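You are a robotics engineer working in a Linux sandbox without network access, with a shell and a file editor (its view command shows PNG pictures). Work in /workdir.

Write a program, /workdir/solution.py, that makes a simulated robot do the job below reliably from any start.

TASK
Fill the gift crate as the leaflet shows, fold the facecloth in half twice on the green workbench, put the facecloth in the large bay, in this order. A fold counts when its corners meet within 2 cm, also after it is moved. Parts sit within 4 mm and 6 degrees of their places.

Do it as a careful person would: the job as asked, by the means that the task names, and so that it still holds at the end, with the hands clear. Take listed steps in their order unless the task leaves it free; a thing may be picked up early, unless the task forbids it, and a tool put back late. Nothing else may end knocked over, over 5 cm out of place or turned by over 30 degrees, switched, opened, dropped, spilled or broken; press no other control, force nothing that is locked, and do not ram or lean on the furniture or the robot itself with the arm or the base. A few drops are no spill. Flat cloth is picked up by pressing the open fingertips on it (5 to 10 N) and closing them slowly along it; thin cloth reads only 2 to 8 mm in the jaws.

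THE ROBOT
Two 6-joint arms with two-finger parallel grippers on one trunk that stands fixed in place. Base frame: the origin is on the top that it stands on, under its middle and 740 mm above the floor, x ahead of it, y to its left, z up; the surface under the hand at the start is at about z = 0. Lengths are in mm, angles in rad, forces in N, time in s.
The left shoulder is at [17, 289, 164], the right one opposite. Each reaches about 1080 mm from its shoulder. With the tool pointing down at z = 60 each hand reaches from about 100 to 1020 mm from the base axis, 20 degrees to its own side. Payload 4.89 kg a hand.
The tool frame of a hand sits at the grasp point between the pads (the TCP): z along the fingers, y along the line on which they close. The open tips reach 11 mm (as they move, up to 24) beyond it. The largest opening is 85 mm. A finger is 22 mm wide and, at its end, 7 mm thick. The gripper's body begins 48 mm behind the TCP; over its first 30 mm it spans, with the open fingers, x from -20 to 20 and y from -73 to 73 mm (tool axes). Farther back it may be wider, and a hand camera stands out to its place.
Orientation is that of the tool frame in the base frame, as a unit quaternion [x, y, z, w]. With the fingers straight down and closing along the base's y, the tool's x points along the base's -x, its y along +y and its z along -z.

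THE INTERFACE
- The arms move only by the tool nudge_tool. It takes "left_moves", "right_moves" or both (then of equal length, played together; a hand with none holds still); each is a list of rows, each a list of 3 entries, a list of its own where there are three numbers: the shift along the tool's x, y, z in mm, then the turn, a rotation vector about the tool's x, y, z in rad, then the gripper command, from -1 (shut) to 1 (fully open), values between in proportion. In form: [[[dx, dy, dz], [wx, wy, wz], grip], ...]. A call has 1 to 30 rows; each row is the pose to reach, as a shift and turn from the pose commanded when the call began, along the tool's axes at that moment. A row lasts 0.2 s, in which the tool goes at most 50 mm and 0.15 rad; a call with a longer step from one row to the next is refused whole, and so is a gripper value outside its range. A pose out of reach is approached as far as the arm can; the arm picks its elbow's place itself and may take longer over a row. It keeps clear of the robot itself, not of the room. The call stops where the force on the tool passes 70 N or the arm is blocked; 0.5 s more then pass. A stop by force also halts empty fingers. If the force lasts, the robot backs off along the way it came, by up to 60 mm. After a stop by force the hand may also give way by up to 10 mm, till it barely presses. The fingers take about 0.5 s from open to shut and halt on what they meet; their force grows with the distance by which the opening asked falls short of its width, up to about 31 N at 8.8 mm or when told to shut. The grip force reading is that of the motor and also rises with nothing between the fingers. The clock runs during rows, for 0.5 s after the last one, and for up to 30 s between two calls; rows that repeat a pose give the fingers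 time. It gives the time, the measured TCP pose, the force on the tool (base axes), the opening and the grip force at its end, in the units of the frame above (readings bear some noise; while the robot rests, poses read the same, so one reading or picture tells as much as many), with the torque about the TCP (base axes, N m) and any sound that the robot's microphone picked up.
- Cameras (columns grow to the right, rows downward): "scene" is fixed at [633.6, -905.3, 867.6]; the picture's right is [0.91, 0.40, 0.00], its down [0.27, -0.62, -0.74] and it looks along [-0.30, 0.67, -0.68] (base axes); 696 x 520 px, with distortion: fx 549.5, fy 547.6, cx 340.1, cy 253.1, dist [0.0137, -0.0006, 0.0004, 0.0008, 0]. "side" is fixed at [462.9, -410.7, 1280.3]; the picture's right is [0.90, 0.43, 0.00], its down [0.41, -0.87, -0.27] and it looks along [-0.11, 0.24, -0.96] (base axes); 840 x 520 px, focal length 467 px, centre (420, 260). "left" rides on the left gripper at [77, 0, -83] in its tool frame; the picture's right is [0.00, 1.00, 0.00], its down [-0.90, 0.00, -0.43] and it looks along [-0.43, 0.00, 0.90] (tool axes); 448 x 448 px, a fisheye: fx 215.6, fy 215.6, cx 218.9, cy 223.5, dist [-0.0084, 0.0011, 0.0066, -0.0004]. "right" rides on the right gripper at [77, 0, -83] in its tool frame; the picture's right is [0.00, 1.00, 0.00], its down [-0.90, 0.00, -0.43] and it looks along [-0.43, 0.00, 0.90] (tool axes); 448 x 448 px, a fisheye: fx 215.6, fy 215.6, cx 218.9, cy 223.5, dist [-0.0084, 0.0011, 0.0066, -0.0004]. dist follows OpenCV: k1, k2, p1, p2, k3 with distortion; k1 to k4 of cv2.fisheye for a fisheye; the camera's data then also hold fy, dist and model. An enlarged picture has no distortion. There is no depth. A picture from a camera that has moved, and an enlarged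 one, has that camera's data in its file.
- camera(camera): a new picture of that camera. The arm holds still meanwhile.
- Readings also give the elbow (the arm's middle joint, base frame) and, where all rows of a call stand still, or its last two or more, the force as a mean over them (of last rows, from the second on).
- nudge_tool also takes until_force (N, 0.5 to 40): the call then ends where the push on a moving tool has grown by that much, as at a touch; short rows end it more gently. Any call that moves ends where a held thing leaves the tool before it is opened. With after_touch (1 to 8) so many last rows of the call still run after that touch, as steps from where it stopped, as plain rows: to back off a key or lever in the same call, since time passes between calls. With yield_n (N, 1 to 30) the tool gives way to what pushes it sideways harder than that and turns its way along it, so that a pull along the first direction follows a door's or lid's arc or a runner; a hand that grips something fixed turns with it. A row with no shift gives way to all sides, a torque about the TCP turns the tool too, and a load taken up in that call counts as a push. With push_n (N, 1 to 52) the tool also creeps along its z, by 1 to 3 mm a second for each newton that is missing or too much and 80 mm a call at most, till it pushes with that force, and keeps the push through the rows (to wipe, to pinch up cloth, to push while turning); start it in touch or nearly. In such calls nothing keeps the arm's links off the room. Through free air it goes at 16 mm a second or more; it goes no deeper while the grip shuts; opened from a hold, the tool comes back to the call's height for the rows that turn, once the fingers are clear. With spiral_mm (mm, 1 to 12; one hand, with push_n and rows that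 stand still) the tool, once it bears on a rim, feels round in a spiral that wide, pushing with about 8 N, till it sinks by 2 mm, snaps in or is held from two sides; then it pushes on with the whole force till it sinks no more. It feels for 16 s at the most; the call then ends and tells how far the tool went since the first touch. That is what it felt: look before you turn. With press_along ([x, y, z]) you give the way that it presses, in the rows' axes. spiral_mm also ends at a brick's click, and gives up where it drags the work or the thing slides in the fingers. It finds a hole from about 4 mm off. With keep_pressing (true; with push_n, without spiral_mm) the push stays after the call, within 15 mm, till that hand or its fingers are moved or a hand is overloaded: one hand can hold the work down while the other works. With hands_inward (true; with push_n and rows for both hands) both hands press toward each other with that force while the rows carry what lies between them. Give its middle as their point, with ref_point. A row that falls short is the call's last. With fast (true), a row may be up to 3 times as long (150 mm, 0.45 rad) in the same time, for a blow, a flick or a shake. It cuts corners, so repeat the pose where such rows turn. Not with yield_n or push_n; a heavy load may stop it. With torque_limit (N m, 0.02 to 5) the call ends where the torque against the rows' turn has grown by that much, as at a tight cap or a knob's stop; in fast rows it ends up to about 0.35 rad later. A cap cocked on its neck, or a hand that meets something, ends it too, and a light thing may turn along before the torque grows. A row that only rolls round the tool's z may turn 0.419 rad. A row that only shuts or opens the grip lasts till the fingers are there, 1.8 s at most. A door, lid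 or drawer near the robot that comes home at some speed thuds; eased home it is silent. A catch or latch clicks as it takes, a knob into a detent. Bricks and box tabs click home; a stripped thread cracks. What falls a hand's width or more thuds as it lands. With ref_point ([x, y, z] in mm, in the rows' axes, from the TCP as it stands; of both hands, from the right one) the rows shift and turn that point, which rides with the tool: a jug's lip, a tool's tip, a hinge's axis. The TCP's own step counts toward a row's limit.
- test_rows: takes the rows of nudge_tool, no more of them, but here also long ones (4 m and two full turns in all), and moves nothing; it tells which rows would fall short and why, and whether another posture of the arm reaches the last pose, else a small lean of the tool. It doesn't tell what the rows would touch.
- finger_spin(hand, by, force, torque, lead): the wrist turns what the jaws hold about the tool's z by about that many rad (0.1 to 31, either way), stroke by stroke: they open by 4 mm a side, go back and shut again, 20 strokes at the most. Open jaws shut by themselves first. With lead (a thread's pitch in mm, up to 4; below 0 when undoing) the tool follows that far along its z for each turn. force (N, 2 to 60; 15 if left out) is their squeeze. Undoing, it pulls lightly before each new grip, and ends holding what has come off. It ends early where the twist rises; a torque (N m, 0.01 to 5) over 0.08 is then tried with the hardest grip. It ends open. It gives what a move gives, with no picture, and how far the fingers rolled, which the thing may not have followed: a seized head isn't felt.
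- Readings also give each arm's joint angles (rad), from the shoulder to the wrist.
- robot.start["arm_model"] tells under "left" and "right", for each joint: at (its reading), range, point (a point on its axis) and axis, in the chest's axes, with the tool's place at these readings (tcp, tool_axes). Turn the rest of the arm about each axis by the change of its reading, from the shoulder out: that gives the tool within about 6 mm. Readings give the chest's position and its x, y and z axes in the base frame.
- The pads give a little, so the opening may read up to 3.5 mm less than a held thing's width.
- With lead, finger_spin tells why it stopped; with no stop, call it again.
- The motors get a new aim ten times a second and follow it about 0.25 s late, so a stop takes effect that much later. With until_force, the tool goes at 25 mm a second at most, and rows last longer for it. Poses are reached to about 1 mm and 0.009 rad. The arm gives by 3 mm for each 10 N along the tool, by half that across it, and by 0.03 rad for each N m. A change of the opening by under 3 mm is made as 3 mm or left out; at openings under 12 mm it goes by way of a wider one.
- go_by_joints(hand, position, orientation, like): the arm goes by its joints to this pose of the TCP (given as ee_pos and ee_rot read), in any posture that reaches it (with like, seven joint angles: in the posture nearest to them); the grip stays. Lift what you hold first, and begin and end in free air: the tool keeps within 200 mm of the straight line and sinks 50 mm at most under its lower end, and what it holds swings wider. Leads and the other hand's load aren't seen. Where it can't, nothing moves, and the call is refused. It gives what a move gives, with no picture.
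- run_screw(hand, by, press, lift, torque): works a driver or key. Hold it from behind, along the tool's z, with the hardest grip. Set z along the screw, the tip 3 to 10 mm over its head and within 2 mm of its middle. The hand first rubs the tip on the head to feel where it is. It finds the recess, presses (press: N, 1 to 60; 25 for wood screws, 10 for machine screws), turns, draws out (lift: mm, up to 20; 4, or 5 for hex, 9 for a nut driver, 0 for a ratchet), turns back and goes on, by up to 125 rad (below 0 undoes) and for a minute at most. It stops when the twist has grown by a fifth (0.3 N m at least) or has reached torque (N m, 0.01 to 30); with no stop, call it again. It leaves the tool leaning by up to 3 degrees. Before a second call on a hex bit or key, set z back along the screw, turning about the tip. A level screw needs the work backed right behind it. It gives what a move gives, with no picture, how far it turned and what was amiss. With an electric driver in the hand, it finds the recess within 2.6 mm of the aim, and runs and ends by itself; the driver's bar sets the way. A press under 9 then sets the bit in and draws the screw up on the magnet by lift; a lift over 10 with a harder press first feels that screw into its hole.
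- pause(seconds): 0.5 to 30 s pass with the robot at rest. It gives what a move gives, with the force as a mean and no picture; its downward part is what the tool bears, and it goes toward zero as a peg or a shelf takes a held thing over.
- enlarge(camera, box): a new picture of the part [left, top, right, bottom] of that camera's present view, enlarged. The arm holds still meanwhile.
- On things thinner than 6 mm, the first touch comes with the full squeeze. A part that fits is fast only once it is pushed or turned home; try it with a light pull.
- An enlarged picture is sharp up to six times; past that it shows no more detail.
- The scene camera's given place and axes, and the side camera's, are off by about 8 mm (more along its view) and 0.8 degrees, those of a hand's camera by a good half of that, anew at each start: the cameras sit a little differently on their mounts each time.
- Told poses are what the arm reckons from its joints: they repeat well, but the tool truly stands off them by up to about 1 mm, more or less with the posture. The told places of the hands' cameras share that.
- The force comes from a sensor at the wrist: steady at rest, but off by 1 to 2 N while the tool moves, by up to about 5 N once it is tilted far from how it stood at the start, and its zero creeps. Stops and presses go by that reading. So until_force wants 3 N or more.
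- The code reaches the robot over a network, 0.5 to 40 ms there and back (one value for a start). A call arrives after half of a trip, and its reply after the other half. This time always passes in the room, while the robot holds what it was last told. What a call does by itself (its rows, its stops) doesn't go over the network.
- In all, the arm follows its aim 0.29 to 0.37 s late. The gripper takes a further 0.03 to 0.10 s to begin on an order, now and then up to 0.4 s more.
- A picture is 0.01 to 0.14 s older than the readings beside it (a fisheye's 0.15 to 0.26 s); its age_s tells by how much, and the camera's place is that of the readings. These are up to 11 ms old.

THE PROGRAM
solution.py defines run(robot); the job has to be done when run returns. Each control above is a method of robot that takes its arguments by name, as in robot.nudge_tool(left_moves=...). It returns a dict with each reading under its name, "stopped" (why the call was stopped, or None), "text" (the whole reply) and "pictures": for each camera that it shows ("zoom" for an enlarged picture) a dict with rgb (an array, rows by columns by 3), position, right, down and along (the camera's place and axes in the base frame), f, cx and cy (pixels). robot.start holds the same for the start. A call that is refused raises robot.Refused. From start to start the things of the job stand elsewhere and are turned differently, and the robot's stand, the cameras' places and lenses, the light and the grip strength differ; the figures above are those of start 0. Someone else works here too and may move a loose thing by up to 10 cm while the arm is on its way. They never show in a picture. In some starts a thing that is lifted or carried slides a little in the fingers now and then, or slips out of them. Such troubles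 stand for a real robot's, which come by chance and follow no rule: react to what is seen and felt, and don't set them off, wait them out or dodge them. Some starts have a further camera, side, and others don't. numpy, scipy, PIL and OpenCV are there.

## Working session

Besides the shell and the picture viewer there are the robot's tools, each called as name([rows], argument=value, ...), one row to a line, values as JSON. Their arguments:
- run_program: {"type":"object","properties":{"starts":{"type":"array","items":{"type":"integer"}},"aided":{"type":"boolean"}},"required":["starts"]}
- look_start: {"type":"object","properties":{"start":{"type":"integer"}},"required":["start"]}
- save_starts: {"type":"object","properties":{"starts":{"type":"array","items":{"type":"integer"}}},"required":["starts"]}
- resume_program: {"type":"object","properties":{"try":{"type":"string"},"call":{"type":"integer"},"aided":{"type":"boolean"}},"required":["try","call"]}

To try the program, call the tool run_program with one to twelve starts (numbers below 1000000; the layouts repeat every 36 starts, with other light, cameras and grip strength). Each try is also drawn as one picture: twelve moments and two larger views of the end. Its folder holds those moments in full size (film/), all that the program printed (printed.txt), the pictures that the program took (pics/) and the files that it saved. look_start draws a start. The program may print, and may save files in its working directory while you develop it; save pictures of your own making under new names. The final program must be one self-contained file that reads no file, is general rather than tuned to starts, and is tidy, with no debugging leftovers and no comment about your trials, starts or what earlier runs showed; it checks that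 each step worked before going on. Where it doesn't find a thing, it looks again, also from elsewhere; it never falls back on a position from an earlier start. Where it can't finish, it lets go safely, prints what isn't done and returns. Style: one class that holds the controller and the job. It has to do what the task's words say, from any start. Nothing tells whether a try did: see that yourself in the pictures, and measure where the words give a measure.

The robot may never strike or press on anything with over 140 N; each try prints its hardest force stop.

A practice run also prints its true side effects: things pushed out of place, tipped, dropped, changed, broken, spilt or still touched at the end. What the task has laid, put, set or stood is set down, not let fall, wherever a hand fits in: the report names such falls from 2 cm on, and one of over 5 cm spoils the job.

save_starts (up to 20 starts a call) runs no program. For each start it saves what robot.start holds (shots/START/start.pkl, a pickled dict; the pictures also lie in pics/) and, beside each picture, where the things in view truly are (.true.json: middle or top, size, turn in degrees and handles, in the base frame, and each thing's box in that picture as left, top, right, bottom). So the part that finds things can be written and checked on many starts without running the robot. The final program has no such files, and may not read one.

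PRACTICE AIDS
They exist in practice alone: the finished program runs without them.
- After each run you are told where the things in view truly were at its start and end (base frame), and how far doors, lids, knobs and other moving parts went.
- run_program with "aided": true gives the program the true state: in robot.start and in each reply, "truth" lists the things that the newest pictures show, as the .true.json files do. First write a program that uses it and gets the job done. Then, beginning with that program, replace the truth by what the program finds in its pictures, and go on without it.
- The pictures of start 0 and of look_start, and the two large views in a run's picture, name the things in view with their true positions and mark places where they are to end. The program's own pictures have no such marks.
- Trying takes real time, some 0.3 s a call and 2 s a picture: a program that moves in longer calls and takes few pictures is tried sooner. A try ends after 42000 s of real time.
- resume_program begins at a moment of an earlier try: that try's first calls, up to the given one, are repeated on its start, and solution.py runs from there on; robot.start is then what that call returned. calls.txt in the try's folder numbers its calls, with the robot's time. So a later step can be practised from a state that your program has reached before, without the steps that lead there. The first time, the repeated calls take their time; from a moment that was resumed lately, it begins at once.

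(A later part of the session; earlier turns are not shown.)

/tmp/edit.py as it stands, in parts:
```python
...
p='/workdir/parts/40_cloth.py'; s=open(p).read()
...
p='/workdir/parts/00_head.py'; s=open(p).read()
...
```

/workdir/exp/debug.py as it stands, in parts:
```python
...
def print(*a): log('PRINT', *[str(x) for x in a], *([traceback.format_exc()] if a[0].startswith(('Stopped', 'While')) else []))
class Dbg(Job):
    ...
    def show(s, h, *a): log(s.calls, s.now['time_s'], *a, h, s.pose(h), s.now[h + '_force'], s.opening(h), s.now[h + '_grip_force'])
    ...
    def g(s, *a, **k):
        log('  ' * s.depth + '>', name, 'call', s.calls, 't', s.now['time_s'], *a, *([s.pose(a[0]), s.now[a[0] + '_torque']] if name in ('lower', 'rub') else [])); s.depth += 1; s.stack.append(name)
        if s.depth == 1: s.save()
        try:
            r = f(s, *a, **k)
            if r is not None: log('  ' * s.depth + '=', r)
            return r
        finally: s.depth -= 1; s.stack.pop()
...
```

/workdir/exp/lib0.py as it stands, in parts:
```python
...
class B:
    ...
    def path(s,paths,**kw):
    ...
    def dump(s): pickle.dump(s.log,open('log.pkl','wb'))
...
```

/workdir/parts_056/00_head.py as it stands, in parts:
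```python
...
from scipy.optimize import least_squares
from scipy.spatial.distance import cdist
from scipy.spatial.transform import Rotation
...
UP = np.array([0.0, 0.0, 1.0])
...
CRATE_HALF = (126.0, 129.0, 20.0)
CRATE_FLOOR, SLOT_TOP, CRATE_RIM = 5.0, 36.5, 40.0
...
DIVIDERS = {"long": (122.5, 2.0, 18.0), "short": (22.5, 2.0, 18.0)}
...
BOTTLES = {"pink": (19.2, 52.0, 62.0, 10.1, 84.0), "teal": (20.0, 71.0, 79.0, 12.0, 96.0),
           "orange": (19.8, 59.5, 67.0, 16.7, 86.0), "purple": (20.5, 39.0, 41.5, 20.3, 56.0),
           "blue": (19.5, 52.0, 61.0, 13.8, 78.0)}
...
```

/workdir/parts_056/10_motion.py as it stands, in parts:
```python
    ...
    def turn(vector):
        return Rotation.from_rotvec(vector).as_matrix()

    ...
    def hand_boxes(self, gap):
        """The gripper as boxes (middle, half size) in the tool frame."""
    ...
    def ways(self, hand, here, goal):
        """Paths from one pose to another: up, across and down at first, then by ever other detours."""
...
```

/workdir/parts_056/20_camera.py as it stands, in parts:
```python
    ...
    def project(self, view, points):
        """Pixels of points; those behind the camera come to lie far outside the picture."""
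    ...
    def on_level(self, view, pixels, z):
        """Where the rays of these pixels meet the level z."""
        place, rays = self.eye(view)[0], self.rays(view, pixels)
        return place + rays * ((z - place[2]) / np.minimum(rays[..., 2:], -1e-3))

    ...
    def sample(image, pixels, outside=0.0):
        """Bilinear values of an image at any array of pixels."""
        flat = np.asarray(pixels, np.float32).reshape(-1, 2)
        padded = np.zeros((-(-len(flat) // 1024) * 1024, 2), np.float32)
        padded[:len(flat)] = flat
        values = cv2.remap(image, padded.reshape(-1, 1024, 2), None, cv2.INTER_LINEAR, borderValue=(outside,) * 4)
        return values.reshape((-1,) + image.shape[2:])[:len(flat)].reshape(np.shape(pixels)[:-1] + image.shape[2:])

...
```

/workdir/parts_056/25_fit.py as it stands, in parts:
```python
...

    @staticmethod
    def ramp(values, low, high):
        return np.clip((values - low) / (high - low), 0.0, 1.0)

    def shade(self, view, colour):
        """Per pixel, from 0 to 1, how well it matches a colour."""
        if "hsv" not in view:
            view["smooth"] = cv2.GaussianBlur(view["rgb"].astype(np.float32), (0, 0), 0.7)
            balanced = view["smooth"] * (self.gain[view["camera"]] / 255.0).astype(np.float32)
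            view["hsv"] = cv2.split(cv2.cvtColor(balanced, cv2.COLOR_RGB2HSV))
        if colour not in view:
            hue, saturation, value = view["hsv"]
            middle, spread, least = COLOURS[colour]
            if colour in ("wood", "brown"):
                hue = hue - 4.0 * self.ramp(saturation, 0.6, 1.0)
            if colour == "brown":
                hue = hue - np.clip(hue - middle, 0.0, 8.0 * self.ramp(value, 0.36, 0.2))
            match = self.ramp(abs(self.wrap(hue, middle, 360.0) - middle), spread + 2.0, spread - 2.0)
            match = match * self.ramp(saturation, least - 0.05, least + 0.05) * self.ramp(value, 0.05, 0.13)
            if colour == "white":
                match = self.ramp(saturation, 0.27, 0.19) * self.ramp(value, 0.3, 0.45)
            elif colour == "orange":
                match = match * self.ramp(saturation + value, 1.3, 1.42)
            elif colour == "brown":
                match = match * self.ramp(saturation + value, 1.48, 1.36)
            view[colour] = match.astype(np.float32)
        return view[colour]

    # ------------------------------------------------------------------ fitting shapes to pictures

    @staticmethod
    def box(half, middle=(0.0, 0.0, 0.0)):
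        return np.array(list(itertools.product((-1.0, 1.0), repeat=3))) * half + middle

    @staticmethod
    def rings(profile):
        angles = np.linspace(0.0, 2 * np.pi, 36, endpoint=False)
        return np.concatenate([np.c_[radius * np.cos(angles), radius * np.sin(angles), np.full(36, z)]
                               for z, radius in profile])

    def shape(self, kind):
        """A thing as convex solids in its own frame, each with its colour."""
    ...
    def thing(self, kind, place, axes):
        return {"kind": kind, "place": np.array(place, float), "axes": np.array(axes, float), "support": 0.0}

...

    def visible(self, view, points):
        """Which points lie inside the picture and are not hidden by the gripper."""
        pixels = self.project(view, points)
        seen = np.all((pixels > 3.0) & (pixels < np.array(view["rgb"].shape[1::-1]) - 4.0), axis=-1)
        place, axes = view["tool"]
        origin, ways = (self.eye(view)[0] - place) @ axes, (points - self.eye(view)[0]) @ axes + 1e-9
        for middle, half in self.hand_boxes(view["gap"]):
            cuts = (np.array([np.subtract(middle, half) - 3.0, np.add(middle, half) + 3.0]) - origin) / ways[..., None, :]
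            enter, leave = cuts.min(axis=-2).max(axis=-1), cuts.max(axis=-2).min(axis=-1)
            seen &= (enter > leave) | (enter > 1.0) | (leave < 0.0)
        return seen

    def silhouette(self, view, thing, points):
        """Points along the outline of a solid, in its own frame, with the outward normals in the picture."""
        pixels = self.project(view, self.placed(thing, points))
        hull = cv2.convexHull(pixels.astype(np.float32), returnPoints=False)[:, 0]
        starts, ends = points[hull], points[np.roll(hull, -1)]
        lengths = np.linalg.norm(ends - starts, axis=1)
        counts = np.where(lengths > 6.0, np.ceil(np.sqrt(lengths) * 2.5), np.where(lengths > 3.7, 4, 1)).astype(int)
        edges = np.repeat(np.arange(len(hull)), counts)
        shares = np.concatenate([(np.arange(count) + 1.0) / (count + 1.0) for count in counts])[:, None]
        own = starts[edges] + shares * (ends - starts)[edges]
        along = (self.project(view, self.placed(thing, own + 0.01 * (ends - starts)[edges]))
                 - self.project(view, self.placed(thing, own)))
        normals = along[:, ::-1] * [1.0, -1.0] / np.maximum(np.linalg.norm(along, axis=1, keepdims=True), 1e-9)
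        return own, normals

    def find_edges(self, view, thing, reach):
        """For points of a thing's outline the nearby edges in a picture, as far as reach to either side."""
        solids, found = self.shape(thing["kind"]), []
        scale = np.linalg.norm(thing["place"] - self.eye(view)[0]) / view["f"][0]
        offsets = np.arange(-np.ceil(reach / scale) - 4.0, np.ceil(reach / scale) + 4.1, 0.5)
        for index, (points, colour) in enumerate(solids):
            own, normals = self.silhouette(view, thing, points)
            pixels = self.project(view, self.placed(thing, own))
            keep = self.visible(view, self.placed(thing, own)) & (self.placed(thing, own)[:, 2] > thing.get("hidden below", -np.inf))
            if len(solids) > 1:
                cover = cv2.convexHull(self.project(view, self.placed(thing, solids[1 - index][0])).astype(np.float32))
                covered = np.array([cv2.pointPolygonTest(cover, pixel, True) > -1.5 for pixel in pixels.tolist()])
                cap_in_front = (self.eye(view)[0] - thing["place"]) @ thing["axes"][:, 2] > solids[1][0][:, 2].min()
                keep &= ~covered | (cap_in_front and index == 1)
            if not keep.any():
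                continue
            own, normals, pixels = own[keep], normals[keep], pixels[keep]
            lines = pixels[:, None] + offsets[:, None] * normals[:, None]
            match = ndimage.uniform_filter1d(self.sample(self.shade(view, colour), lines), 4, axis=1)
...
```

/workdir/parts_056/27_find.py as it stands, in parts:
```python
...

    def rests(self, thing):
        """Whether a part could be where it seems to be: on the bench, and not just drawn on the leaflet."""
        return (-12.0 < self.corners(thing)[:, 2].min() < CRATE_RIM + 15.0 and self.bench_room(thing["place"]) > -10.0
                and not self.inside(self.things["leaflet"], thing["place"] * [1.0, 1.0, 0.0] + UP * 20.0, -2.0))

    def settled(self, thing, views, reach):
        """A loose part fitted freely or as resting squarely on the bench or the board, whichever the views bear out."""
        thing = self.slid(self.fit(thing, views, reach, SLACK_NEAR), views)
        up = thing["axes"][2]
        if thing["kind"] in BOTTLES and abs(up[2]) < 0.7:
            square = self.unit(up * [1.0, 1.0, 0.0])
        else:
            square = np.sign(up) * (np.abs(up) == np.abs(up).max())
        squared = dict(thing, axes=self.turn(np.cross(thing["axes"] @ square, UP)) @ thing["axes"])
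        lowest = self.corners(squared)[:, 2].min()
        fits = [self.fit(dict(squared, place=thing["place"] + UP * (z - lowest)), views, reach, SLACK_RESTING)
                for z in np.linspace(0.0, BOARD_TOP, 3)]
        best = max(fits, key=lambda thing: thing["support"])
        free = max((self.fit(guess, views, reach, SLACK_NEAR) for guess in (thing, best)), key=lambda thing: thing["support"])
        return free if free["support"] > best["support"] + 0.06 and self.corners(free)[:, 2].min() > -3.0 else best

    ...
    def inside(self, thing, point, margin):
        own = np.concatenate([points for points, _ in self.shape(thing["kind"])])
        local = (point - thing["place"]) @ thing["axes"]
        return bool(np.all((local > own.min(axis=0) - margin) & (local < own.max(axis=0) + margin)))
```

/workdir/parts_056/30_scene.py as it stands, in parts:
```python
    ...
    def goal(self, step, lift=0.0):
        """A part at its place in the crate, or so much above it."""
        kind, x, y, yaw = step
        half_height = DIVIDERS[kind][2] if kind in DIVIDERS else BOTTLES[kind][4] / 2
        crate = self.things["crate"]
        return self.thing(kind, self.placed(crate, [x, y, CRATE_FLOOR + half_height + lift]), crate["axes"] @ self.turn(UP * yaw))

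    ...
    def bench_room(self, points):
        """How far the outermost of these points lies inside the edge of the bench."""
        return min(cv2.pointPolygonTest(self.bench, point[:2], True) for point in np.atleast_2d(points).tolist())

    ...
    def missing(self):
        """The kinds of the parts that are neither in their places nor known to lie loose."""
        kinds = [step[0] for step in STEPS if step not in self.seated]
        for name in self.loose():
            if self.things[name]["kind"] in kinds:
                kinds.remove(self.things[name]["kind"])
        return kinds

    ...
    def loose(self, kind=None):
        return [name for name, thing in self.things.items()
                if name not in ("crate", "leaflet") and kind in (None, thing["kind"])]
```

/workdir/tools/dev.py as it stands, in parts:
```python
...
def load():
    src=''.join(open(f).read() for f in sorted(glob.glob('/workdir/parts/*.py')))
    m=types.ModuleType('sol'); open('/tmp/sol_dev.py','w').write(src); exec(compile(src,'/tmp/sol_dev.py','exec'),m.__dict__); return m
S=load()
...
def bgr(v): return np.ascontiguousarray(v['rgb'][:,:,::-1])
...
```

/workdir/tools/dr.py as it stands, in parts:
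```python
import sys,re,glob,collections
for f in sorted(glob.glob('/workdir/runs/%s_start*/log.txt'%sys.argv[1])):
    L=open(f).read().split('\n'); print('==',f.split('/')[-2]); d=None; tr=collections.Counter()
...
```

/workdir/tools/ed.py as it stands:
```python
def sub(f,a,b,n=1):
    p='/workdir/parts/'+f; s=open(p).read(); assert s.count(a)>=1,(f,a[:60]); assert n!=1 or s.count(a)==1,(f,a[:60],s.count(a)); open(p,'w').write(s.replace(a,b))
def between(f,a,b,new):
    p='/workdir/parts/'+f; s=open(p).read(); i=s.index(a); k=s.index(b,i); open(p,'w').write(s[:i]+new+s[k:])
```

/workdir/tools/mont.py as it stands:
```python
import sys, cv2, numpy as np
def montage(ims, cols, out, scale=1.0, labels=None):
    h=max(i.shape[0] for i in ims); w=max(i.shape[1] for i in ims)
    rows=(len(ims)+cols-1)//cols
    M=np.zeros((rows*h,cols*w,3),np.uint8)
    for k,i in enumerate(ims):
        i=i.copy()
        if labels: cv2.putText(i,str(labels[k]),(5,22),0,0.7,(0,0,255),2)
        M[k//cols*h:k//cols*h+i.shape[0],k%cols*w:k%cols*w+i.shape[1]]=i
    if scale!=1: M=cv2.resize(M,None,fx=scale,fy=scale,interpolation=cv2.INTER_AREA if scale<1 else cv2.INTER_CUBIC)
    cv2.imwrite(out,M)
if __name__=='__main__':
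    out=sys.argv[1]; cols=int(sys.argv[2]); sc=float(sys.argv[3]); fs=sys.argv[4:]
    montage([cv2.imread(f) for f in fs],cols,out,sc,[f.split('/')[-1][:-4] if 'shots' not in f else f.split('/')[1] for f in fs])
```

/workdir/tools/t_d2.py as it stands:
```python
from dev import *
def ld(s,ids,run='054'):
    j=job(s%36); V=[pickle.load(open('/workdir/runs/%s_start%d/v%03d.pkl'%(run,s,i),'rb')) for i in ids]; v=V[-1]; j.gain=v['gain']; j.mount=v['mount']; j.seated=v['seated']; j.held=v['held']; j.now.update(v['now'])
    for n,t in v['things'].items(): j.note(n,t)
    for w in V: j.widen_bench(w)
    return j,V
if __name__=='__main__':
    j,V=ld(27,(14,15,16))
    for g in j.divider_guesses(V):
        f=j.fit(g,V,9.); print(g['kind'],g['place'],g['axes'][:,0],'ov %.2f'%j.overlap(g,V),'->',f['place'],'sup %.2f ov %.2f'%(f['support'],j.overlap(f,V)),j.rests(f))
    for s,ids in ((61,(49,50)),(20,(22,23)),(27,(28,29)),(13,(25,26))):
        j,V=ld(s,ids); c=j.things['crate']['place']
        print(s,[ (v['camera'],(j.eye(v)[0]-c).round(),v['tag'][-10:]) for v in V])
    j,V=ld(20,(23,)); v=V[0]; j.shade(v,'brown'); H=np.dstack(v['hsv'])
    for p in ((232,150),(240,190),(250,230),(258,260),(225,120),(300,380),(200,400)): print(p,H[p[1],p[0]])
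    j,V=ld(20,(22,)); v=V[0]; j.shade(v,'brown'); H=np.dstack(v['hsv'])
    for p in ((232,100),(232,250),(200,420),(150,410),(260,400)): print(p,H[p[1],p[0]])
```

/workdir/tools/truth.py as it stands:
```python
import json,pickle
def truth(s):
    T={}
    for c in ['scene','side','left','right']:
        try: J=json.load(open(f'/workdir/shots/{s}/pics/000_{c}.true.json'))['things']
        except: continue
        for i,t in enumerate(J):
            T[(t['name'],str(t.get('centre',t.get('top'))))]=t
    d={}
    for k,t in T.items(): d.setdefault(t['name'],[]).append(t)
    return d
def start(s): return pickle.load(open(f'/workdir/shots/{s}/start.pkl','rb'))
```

```bash
cd /workdir/tools; python3 - <<'E'
from ed import *
sub('00_head.py','from scipy.spatial.distance import cdist','from scipy.spatial import ConvexHull\nfrom scipy.spatial.distance import cdist')
between('25_fit.py','    def visible(self, view, points):','    def silhouette(','''    @staticmethod
    def entry(origin, ways, middle, half):
        """After how many of their lengths ways from an origin enter a box; infinite where they miss it."""
        cuts = (np.array([np.subtract(middle, half), np.add(middle, half)]) - origin) / (ways[..., None, :] + 1e-9)
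        enter, leave = cuts.min(axis=-2).max(axis=-1), cuts.max(axis=-2).min(axis=-1)
        return np.where((enter <= leave) & (leave >= 0.0), enter, np.inf)

    def mask(self, view, but=None):
        """Add to a view how far off each pixel the crate and the placed parts are, and where known dividers show."""
        crate, eye = self.things["crate"], self.eye(view)[0]
        size = view["rgb"].shape[1::-1]
        rays = self.rays(view, np.stack(np.meshgrid(*(np.arange(0.5, side, 2.0) for side in size)), axis=-1))

        def depth(thing, boxes):
            return np.min([self.entry((eye - thing["place"]) @ thing["axes"], rays @ thing["axes"], *box) for box in boxes], axis=0)

        def bounds(thing):
            return [(points.mean(axis=0), np.ptp(points, axis=0) / 2 + [1.5, 5.0 if thing["kind"] == "long" else 1.5, 1.5])
                    for points, _ in self.shape(thing["kind"])]

        x, y, z = CRATE_HALF
        walls = depth(crate, [box for side in (-1.0, 1.0) for box in (((side * (x - 3.0), 0.0, z), (3.5, y, z)), ((0.0, side * (y - 3.0), z), (x, 3.5, z)))])
        placed = [self.goal(step) for step in self.seated]
        dividers = [thing for thing in placed + [self.things[name] for name in self.loose() if name != but] if thing["kind"] in DIVIDERS]
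        brown = np.min([walls + 1.0] + [depth(thing, bounds(thing)) for thing in dividers], axis=0) < walls
        view["depth"] = cv2.resize(np.min([np.minimum(walls, 5000.0)] + [depth(thing, bounds(thing)) for thing in placed], axis=0).astype(np.float32),
                                   size, interpolation=cv2.INTER_NEAREST)
        view["known"] = cv2.resize(brown.astype(np.float32), size)
        return view

    def visible(self, view, points):
        """Which points lie inside the picture and are hidden neither by the gripper nor by what is masked in it."""
        pixels, (eye, eye_axes) = self.project(view, points), self.eye(view)
        seen = np.all((pixels > 3.0) & (pixels < np.array(view["rgb"].shape[1::-1]) - 4.0), axis=-1)
        place, axes = view["tool"]
        for middle, half in self.hand_boxes(view["gap"]):
            seen &= self.entry((eye - place) @ axes, (points - eye) @ axes, middle, np.add(half, 3.0)) > 1.0
        if "depth" in view:
            seen &= (points - eye) @ eye_axes[:, 2] < self.sample(view["depth"], np.round(pixels)) + 7.0
        return seen

''')
sub('25_fit.py','''            if len(solids) > 1:
                cover''','''            if colour == "brown" and "known" in view:
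                keep &= self.sample(view["known"], pixels + 3.0 * normals) < 0.5
            if len(solids) > 1:
                cover''')
sub('27_find.py','    def rests(self, thing):','''    def skin(self, kind):
        """Points spread over a part, in its own frame: for each colour the points and their outward normals, as long as their areas."""
        chance, skins = np.random.default_rng(0), []
        for points, colour in self.shape(kind):
            hull = ConvexHull(points)
            facets = points[hull.simplices]
            areas = np.linalg.norm(np.cross(facets[:, 1] - facets[:, 0], facets[:, 2] - facets[:, 0]), axis=1) / 2
            if kind in BOTTLES:
                areas[np.abs(facets[:, :, 2] - BOTTLES[kind][2] + BOTTLES[kind][4] / 2).max(axis=1) < 0.1] = 0.0
            count = 40 if colour == "white" else 120
            chosen = np.searchsorted(np.cumsum(areas), (np.arange(count) + 0.5) / count * areas.sum())
            skins.append((np.einsum("ij,ijk->ik", chance.dirichlet(np.ones(3), count), facets[chosen]),
                          hull.equations[chosen, :3] * areas.sum() / count, colour))
        return skins

    def cover(self, skins, places, axes, views):
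        """For poses of a part: by how much the area that shows its colours outweighs the rest, and all the area that tells."""
        gain, area = 0.0, 1.0
        for view, (points, normals, colour) in itertools.product(views, skins):
            eye, eye_axes = self.eye(view)
            points = places[:, None] + points @ axes.transpose(0, 2, 1)
            sights = np.einsum("nij,ni->nj", axes, eye - places)
            facing = np.maximum(sights @ normals.T / np.linalg.norm(sights, axis=1, keepdims=True), 0.0)
            pixels = self.project(view, points)
            facing = facing * ((points - eye) @ eye_axes[:, 2] < self.sample(view["depth"], np.round(pixels)) + 7.0)
            match = self.sample(self.shade(view, colour), pixels)
            telling = match * (0.3 if colour == "white" else 1.0 - self.sample(view["known"], pixels) * (colour == "brown"))
            gain, area = gain + (facing * (telling - 1.0 + match)).sum(axis=1), area + (facing * (telling + 1.0 - match)).sum(axis=1)
        return gain / len(views), area / len(views)

    def agreement(self, thing, views):
        """How well masked views show a part's colours where it is taken to be, from -1 to 1."""
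        gain, area = self.cover(self.skin(thing["kind"]), thing["place"][None], thing["axes"][None], views)
        return float(gain[0] / (area[0] + 60.0))

    def search(self, kind, views):
        """The pose of a part, however it stands, lies or leans, that covers most of its colour in masked views; None if they show none."""
        skins, spots = self.skin(kind), []
        for view in views:
            colour = skins[0][2]
            free = (self.shade(view, colour) * (1.0 - view["known"] * (colour == "brown")) > 0.5).astype(np.uint8)
            pixels = np.argwhere(cv2.morphologyEx(free, cv2.MORPH_OPEN, np.ones((2, 2))))[:, ::-1]
            if len(pixels):
                spots.append(self.on_level(view, self.chance.choice(pixels, 1000), self.chance.uniform(2.0, 65.0, (1000, 1))))
        spots = np.concatenate(spots + [np.zeros((0, 3))])
        places = spots[[self.on_bench(spot) for spot in spots]]
        if not len(places):
            return None
        axes = Rotation.random(len(places), random_state=0).as_matrix()
        corners = np.concatenate([points for points, _ in self.shape(kind)])[::1 if kind in DIVIDERS else 5]
        swing = 30.0 / np.maximum(np.linalg.norm(corners[:, None] * (1.0 - np.eye(3)), axis=2).max(axis=0), 30.0)

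        def merit(places, axes):
            lowest = places[:, 2] + (axes[:, 2] @ corners.T).min(axis=1)
            return self.cover(skins, places, axes, views)[0] - 40.0 * (np.maximum(-lowest, 0.0) + np.maximum(lowest - CRATE_RIM, 0.0))

        merits = merit(places, axes)
        for count, spread in ((240, 14.0), (120, 9.0), (60, 6.0), (30, 4.0), (16, 2.5), (16, 1.5)):
            places, axes, merits = (values[np.argsort(-merits)[:count]] for values in (places, axes, merits))
            for _ in range(25):
                steps = self.chance.normal(0.0, spread, (len(places), 6)) * (self.chance.random((len(places), 6)) < 0.6)
                tried = places + steps[:, :3] * 0.7, axes @ self.turn(steps[:, 3:] * swing / 25.0)
                gains = merit(*tried)
                better = gains > merits
                places[better], axes[better], merits[better] = tried[0][better], tried[1][better], gains[better]
        return self.thing(kind, places[merits.argmax()], axes[merits.argmax()])

    def on_bench(self, point):
        """Whether a point is over the bench, and not just on the leaflet's picture."""
        return self.bench_room(point) > -10.0 and not self.inside(self.things["leaflet"], point * [1.0, 1.0, 0.0] + UP * 20.0, -2.0)

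    def rests(self, thing):''')
between('27_find.py','        """Whether a part could be where it seems to be','    def settled(','''        """Whether a part could be where it seems to be."""
        return -12.0 < self.corners(thing)[:, 2].min() < CRATE_RIM + 15.0 and self.on_bench(thing["place"])

''')
E
cat > t_se.py <<'E'
# offline test of the stray search on logged survey views
from dev import *
import time,re,os
def cases(run):
    for d in sorted(glob.glob('/workdir/runs/%s_start*'%run)):
        s=int(d.split('start')[1]); fs=sorted(glob.glob(d+'/v*.pkl')); grp=[]; seen=set()
        meta='%s/meta.pkl'%d
        if not os.path.exists(meta):
            M=[]
            for f in fs:
                v=pickle.load(open(f,'rb')); M.append({k:v[k] for k in ('id','tag','camera','place','call','truth','seated')})
            pickle.dump(M,open(meta,'wb'))
        M=pickle.load(open(meta,'rb'))
        runs=[]
        for m in M:
            if m['tag'].endswith('survey'):
                if runs and runs[-1][-1]['id']==m['id']-1: runs[-1].append(m)
                else: runs.append([m])
        for k,r in enumerate(runs): yield s,k,r
def truths(V,kind):
    out=[]
    for v in V:
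        T=v['truth']['things'] if isinstance(v['truth'],dict) else v['truth']
        for t in T or []:
            if t['name'].startswith(kind) and not any(np.linalg.norm(np.subtract(t['centre'],o['centre']))<3 for o in out): out.append(t)
    return out
if __name__=='__main__':
    from t_d2 import ld
    run=sys.argv[1]; part=int(sys.argv[2]); done=set()
    for s,k,r in cases(run):
        if k==0 or s%2!=part: continue
        for a in (0,6):
            ids=[m['id'] for m in r[a:a+3]]
            if len(ids)<2: continue
            j,V=ld(s,ids,run)
            j.bench=np.array([[-100,-700],[800,-700],[800,600],[-100,600]],np.float32)
            for v in V: j.mask(v)
            known=[j.goal(st) for st in j.seated]+[j.things[n] for n in j.loose()]
            for kind in sorted(set(j.missing())):
                T=[t for t in truths(V,kind) if not any(np.linalg.norm(t['centre']-o['place'])<6 for o in known) and t['centre'][2]<100 and sum(j.visible(v,np.array([t['centre']],float))[0] for v in V)>=1]
                key=(s,a,kind,tuple(tuple(np.round(np.array(t['centre'])/8)) for t in T))
                if key in done: continue
                done.add(key); t0=time.time(); g=j.search(kind,V); dt=time.time()-t0
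                if g is None: print(s,ids[0],kind,'none',len(T)); continue
                f=j.settled(g,V,6.0)
                t=min(T,key=lambda t:np.linalg.norm(t['centre']-g['place']),default=None)
                ga,ar=j.cover(j.skin(kind),f['place'][None],f['axes'][None],V)
                print(s,ids[0],kind,'%.1fs'%dt,'ag %.2f %.2f gain %d sup %.2f'%(j.agreement(g,V),j.agreement(f,V),ga[0],f['support']),*(['err %.1f %.1f'%(np.linalg.norm(t['centre']-g['place']),np.linalg.norm(t['centre']-f['place'])),'rel',((t['centre']-j.things['crate']['place'])@j.things['crate']['axes']).round().astype(int),t['tilt']] if t else ['NO TRUTH',f['place'].round()]),flush=True)
E
export OMP_NUM_THREADS=1 OPENBLAS_NUM_THREADS=1; (timeout 560 python3 t_se.py 056 0 > /tmp/se0.txt 2>&1 &  timeout 560 python3 t_se.py 056 1 > /tmp/se1.txt 2>&1; wait); cat /tmp/se0.txt /tmp/se1.txt | cut -c1-110
```

```text
20 85 short 0.4s ag 0.86 0.74 gain 1240 sup 0.98 err 4.2 1.5 rel [-102 -314   11] 90
20 91 short 0.4s ag 0.58 0.47 gain 124 sup 0.70 err 484.4 487.9 rel [-95 -64  47] 52
20 211 short 0.4s ag 0.83 0.74 gain 1237 sup 0.98 err 1.4 0.9 rel [ -38 -304   10] 90
20 471 short 0.4s ag 0.87 0.75 gain 879 sup 0.80 err 5.8 4.3 rel [-97 -51  15] 90
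20 477 short 0.4s ag 0.79 0.67 gain 849 sup 0.82 err 10.6 4.4 rel [-97 -51  15] 90
20 481 short 0.4s ag 0.63 0.59 gain 570 sup 0.51 err 5.2 7.3 rel [  85 -105    8] 90
20 493 short 0.4s ag 0.75 0.68 gain 987 sup 0.29 err 5.2 3.4 rel [-33  26   7] 90
20 562 short 0.4s ag 0.90 0.81 gain 963 sup 0.82 err 5.8 3.2 rel [-98 -52   7] 90
20 568 short 0.4s ag 0.69 0.67 gain 1116 sup 0.42 err 4.9 5.8 rel [  86 -106    7] 90
20 572 short 0.4s ag 0.85 0.77 gain 909 sup 0.80 err 4.4 3.4 rel [-98 -52   7] 90
20 588 purple none 1
20 594 purple 0.7s ag 0.32 0.21 gain 24 sup 0.38 err 86.1 87.3 rel [60 68 33] 0
40 70 short 0.4s ag 0.66 0.62 gain 972 sup 0.35 err 6.1 6.5 rel [ -91 -149    2] 90
40 83 short 0.4s ag 0.61 0.59 gain 896 sup 0.44 err 3.3 1.4 rel [  3 -24   7] 90
40 111 blue 0.5s ag 0.32 0.03 gain 66 sup 0.80 err 3.7 1.3 rel [ 62 -68  44] 0
40 111 pink 0.6s ag 0.93 0.90 gain 2417 sup 0.74 err 2.6 0.9 rel [  -8 -374   27] 90
40 111 teal 0.6s ag 0.75 0.60 gain 1953 sup 0.92 err 2.8 0.1 rel [  81 -311   28] 90
40 116 short 0.4s ag 0.48 0.22 gain 277 sup 0.40 err 6.6 7.1 rel [  -1 -153   17] 125
40 136 short 0.4s ag 0.56 0.40 gain 650 sup 0.35 err 6.2 1.4 rel [  -4 -150    2] 90
40 159 pink 0.5s ag 0.32 0.09 gain 199 sup 0.71 err 8.6 1.3 rel [-1 -8 47] 0
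40 159 teal 0.6s ag 0.42 0.17 gain 620 sup 0.36 err 22.1 20.5 rel [65  3 25] 90
40 174 teal 0.6s ag 0.22 0.20 gain 651 sup 0.62 err 5.8 1.3 rel [ 46 -33  25] 90
40 185 teal 0.6s ag 0.46 0.28 gain 896 sup 0.70 err 9.2 2.5 rel [-20 -53  25] 90
42 24 long 0.4s ag 0.84 0.83 gain 5313 sup 0.72 err 11.5 6.7 rel [-64 -42  28] 91
42 83 short 0.4s ag 0.78 0.75 gain 1088 sup 0.94 err 2.7 3.9 rel [-150 -204    6] 85
42 99 short 0.4s ag 0.80 0.72 gain 716 sup 0.74 err 9.4 11.6 rel [-95  11   8] 90
42 105 short 0.4s ag 0.91 0.87 gain 1340 sup 0.39 err 2.8 3.4 rel [-95  11   8] 90
44 108 short 0.4s ag 0.67 0.64 gain 1036 sup 0.38 err 14.3 0.6 rel [ -64 -162    2] 90
44 114 purple 0.5s ag -0.05 -0.38 gain -500 sup 0.19 err 945.0 939.1 rel [ 798 -208 -720] 90
44 114 short 0.4s ag 0.87 0.76 gain 1229 sup 0.54 err 2.8 3.5 rel [-100  -36    7] 90
44 130 purple 0.5s ag -0.20 -0.40 gain -673 sup 0.05 err 936.2 936.6 rel [ 800 -207 -718] 90
44 130 short 0.4s ag 0.46 0.34 gain 189 sup 0.57 err 8.5 7.1 rel [ -46 -314   32] 90
44 136 purple 0.2s ag 0.59 -0.17 gain -103 sup 0.28 NO TRUTH [143. -94.  21.]
44 164 short 0.4s ag 0.88 0.80 gain 1207 sup 0.98 err 0.9 2.0 rel [-29 -15   7] 90
44 184 short 0.4s ag 0.88 0.83 gain 928 sup 0.31 err 10.8 10.2 rel [-98 -35   8] 90
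44 227 teal 0.6s ag 0.60 0.53 gain 1126 sup 0.91 err 1.7 0.2 rel [-168 -458   49] 0
44 556 teal 0.6s ag 0.35 0.21 gain 330 sup 0.86 err 13.7 0.6 rel [-98 -52  58] 0
46 23 long 0.4s ag 0.85 0.75 gain 6263 sup 0.42 err 16.9 18.7 rel [ -26 -150   10] 106
46 254 short 0.4s ag 0.76 0.69 gain 1051 sup 0.98 err 1.6 3.6 rel [-23 -40   8] 90
46 268 short 0.4s ag 0.85 0.70 gain 778 sup 0.43 err 12.7 15.6 rel [-96 -96  19] 90
46 293 short 0.4s ag 0.87 0.83 gain 880 sup 0.32 err 8.2 8.0 rel [-96 -95  20] 90
46 299 blue 0.5s ag 0.21 0.10 gain 151 sup 0.90 err 2.2 5.0 rel [60  2 45] 0
46 299 purple 0.5s ag 0.30 -0.03 gain -66 sup 0.83 err 3.2 0.9 rel [50 62 25] 90
46 311 purple 0.5s ag 0.17 0.09 gain 51 sup 0.50 err 51.2 51.5 rel [49 61 26] 90
46 391 purple 0.5s ag 0.32 0.04 gain 78 sup 0.85 err 3.4 5.8 rel [60 64 26] 90
46 404 blue 0.5s ag 0.69 0.45 gain 311 sup 0.49 NO TRUTH [667. -12.  28.]
46 404 pink 0.6s ag 0.36 0.10 gain 224 sup 0.50 err 10.3 0.9 rel [ 61 -71  48] 0
46 410 blue 0.3s ag 0.76 0.73 gain 1916 sup 0.92 err 2.2 1.1 rel [ 12 -55  25] 90
46 422 purple 0.6s ag 0.35 -0.01 gain -31 sup 0.83 err 4.8 1.9 rel [59 55 26] 90
46 461 short 0.4s ag 0.92 0.87 gain 1333 sup 0.53 err 21.0 24.6 rel [-96 -95  20] 90
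46 484 purple 0.5s ag 0.35 0.10 gain 227 sup 0.85 err 4.0 1.6 rel [43 61 26] 90
46 499 purple 0.6s ag 0.35 0.07 gain 149 sup 0.87 err 6.7 1.6 rel [45 58 26] 90
27 74 short 0.4s ag 0.47 0.52 gain 273 sup 0.55 err 0.9 2.6 rel [ -70 -223   26] 0
27 84 short 0.4s ag 0.76 0.52 gain 837 sup 0.71 err 2.6 2.1 rel [ -93 -197    9] 96
27 88 short 0.4s ag 0.28 0.08 gain 41 sup 0.31 err 132.7 134.0 rel [ -23 -197   34] 0
27 157 blue 0.6s ag 0.25 0.16 gain 235 sup 0.86 err 2.6 5.7 rel [62 72 45] 0
27 157 teal 0.6s ag 0.48 0.23 gain 31 sup 0.48 err 648.2 645.9 rel [61  2 54] 0
27 166 short 0.4s ag 0.79 0.77 gain 1149 sup 0.86 err 4.5 2.1 rel [ 15 -90   8] 90
41 28 long 0.5s ag 0.83 0.67 gain 4066 sup 0.58 err 15.7 3.0 rel [-52  -7  25] 91
41 91 short 0.4s ag 0.66 0.66 gain 1069 sup 0.39 err 7.9 0.8 rel [  23 -159    2] 90
41 120 short 0.4s ag 0.66 0.61 gain 979 sup 0.32 err 5.8 4.6 rel [  30 -155    3] 90
41 151 short 0.4s ag 0.75 0.63 gain 168 sup 0.75 NO TRUTH [474. 102.  18.]
41 157 short 0.3s ag 0.07 -0.05 gain -20 sup 0.48 err 5.4 3.7 rel [-95  75  24] 180
41 194 teal 0.6s ag -0.10 -0.30 gain -808 sup 0.62 err 16.4 2.8 rel [ 20 -14  53] 0
41 213 orange 0.6s ag 0.28 0.16 gain 482 sup 0.88 err 5.1 1.7 rel [ 127 -327   30] 90
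41 228 orange 0.6s ag 0.37 0.24 gain 712 sup 0.86 err 5.1 1.6 rel [  43 -325   30] 90
41 249 purple 0.5s ag 0.50 0.21 gain 452 sup 0.90 err 4.8 1.5 rel [-206 -121   21] 90
41 270 blue 0.5s ag 0.35 0.02 gain 21 sup 0.56 err 37.6 28.4 rel [-46  50  44] 0
43 23 long 0.5s ag 0.77 0.74 gain 6355 sup 0.80 err 6.0 2.1 rel [ 125 -286   10] 90
43 225 short 0.4s ag 0.84 0.78 gain 1296 sup 0.96 err 1.4 1.6 rel [ -47 -319    8] 90
43 231 short 0.4s ag 0.80 0.78 gain 381 sup 0.23 err 509.8 503.9 rel [-98 -62   7] 90
43 235 short 0.4s ag 0.28 0.32 gain 217 sup 0.45 err 302.6 301.9 rel [-97 -75  27] 0
43 273 short 0.4s ag 0.92 0.84 gain 1207 sup 0.59 err 3.9 5.5 rel [-97 -62   7] 90
43 293 short 0.4s ag 0.75 0.54 gain 268 sup 0.24 err 239.3 236.0 rel [-100  -63    8] 90
45 28 long 0.4s ag 0.78 0.73 gain 4625 sup 0.75 err 6.3 1.5 rel [-28 -12  26] 93
45 79 short 0.4s ag 0.87 0.87 gain 1413 sup 0.84 err 2.3 1.5 rel [  43 -207   16] 76
45 122 short 0.4s ag 0.83 0.72 gain 984 sup 0.93 err 2.2 1.0 rel [54 63  8] 90
45 133 short 0.4s ag 0.62 0.59 gain 859 sup 0.49 err 4.4 4.0 rel [-4 70  7] 90
45 158 pink 0.5s ag 0.92 0.87 gain 2337 sup 0.42 err 28.5 30.9 rel [ -99 -344   28] 90
45 189 orange 0.6s ag 0.64 0.60 gain 1737 sup 0.85 err 3.4 3.3 rel [ 46 -59  26] 90
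45 210 purple 0.5s ag 0.23 -0.06 gain -43 sup 0.33 err 43.9 50.1 rel [43 89 33] 180
45 241 purple 0.6s ag 0.02 -0.11 gain -202 sup 0.66 err 7.0 2.2 rel [43 89 33] 180
45 256 blue 0.5s ag 0.41 0.04 gain 41 sup 0.38 err 37.0 35.2 rel [-50  51  44] 0
45 256 purple 0.6s ag 0.55 0.45 gain 953 sup 0.31 err 16.5 18.5 rel [ -73 -308   38] 180
47 20 long 0.5s ag 0.54 0.41 gain 1308 sup 0.83 err 6.9 1.4 rel [ -28 -189   26] 0
47 29 long 0.4s ag 0.77 0.69 gain 4545 sup 0.58 err 35.1 14.2 rel [-83 -21  26] 92
47 106 short 0.4s ag 0.89 0.88 gain 1459 sup 0.94 err 1.2 1.5 rel [-115 -238   17] 73
47 133 short 0.4s ag 0.80 0.77 gain 791 sup 0.95 err 3.1 3.1 rel [-34 -38  28] 90
47 142 short 0.4s ag 0.86 0.83 gain 1233 sup 0.98 err 3.8 3.7 rel [34 22  7] 90
47 147 short 0.4s ag 0.77 0.75 gain 380 sup 0.95 err 7.4 8.2 rel [36 20  7] 90
47 172 pink 0.6s ag 0.90 0.87 gain 2287 sup 0.97 err 1.1 1.6 rel [ -21 -150   45] 35
47 187 teal none 1
47 193 teal none 1
47 316 orange 0.6s ag 0.41 0.29 gain 887 sup 0.73 err 4.3 2.5 rel [-18 -71  25] 90
```

```bash
cd /workdir/tools; cat > v_m.py <<'E'
from dev import *
from t_d2 import ld
ims=[]
for a in sys.argv[1:]:
    run,s,i,kind=a.split(':'); j,(v,)=ld(int(s),[int(i)],run); j.mask(v)
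    T=v['truth']['things'] if isinstance(v['truth'],dict) else v['truth']
    t=[t for t in T if t['name'].startswith(kind)][0]; p=j.project(v,np.array(t['centre'],float)).astype(int); r=40
    col='brown' if kind in S.DIVIDERS else kind
    m=np.dstack([j.shade(v,col),j.shade(v,'white'),v['known']])*255
    for im in (bgr(v),m.astype(np.uint8)):
        im=cv2.copyMakeBorder(im,r,r,r,r,0)[p[1]:p[1]+2*r,p[0]:p[0]+2*r]; ims.append(cv2.resize(im,(240,240),interpolation=cv2.INTER_CUBIC))
    H=np.dstack(v['hsv']); print(a,H[p[1],p[0]],H[p[1]+4,p[0]],H[p[1]-4,p[0]],H[p[1],p[0]+4],H[p[1],p[0]-4])
montage(ims,6,'/workdir/view/a.png',0.8)
E
rm -f ../view/a.png; python3 v_m.py 056:46:299:blue 056:46:299:purple 056:45:241:purple 056:45:243:purple 056:41:194:teal 056:40:159:pink 056:41:213:orange 056:47:316:orange 056:40:160:teal
```

```text
056:46:299:blue [30.14  0.12  0.9 ] [23.46  0.19  0.74] [29.59  0.05  0.99] [22.9   0.03  1.02] [303.27   0.05   0.71]
056:46:299:purple [273.55   0.31   0.85] [275.02   0.24   0.81] [273.04   0.43   0.76] [272.35   0.44   0.71] [275.58   0.27   0.73]
056:45:241:purple [269.54   0.35   0.79] [270.58   0.34   0.81] [273.25   0.38   0.72] [269.32   0.36   0.79] [284.16   0.41   0.55]
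056:45:243:purple [269.09   0.24   0.9 ] [268.46   0.23   0.9 ] [267.68   0.24   0.9 ] [268.54   0.25   0.88] [269.03   0.23   0.91]
056:41:194:teal [169.05   0.82   0.6 ] [171.65   0.72   0.79] [162.64   0.44   0.77] [174.47   0.5    0.95] [167.25   0.83   0.57]
056:40:159:pink [343.63   0.43   0.96] [344.52   0.32   0.96] [348.42   0.46   0.84] [350.87   0.35   0.85] [349.99   0.51   0.82]
056:41:213:orange [23.65  0.67  1.02] [21.91  0.56  1.02] [25.88  0.81  1.01] [20.76  0.51  1.02] [25.78  0.77  1.  ]
056:47:316:orange [26.29  0.86  0.74] [24.31  0.78  0.75] [28.57  0.95  0.67] [21.79  0.68  0.76] [27.91  0.96  0.58]
056:40:160:teal [175.28   0.76   0.74] [174.7    0.77   0.75] [174.87   0.57   0.75] [174.65   0.69   0.81] [174.7    0.78   0.66]
```

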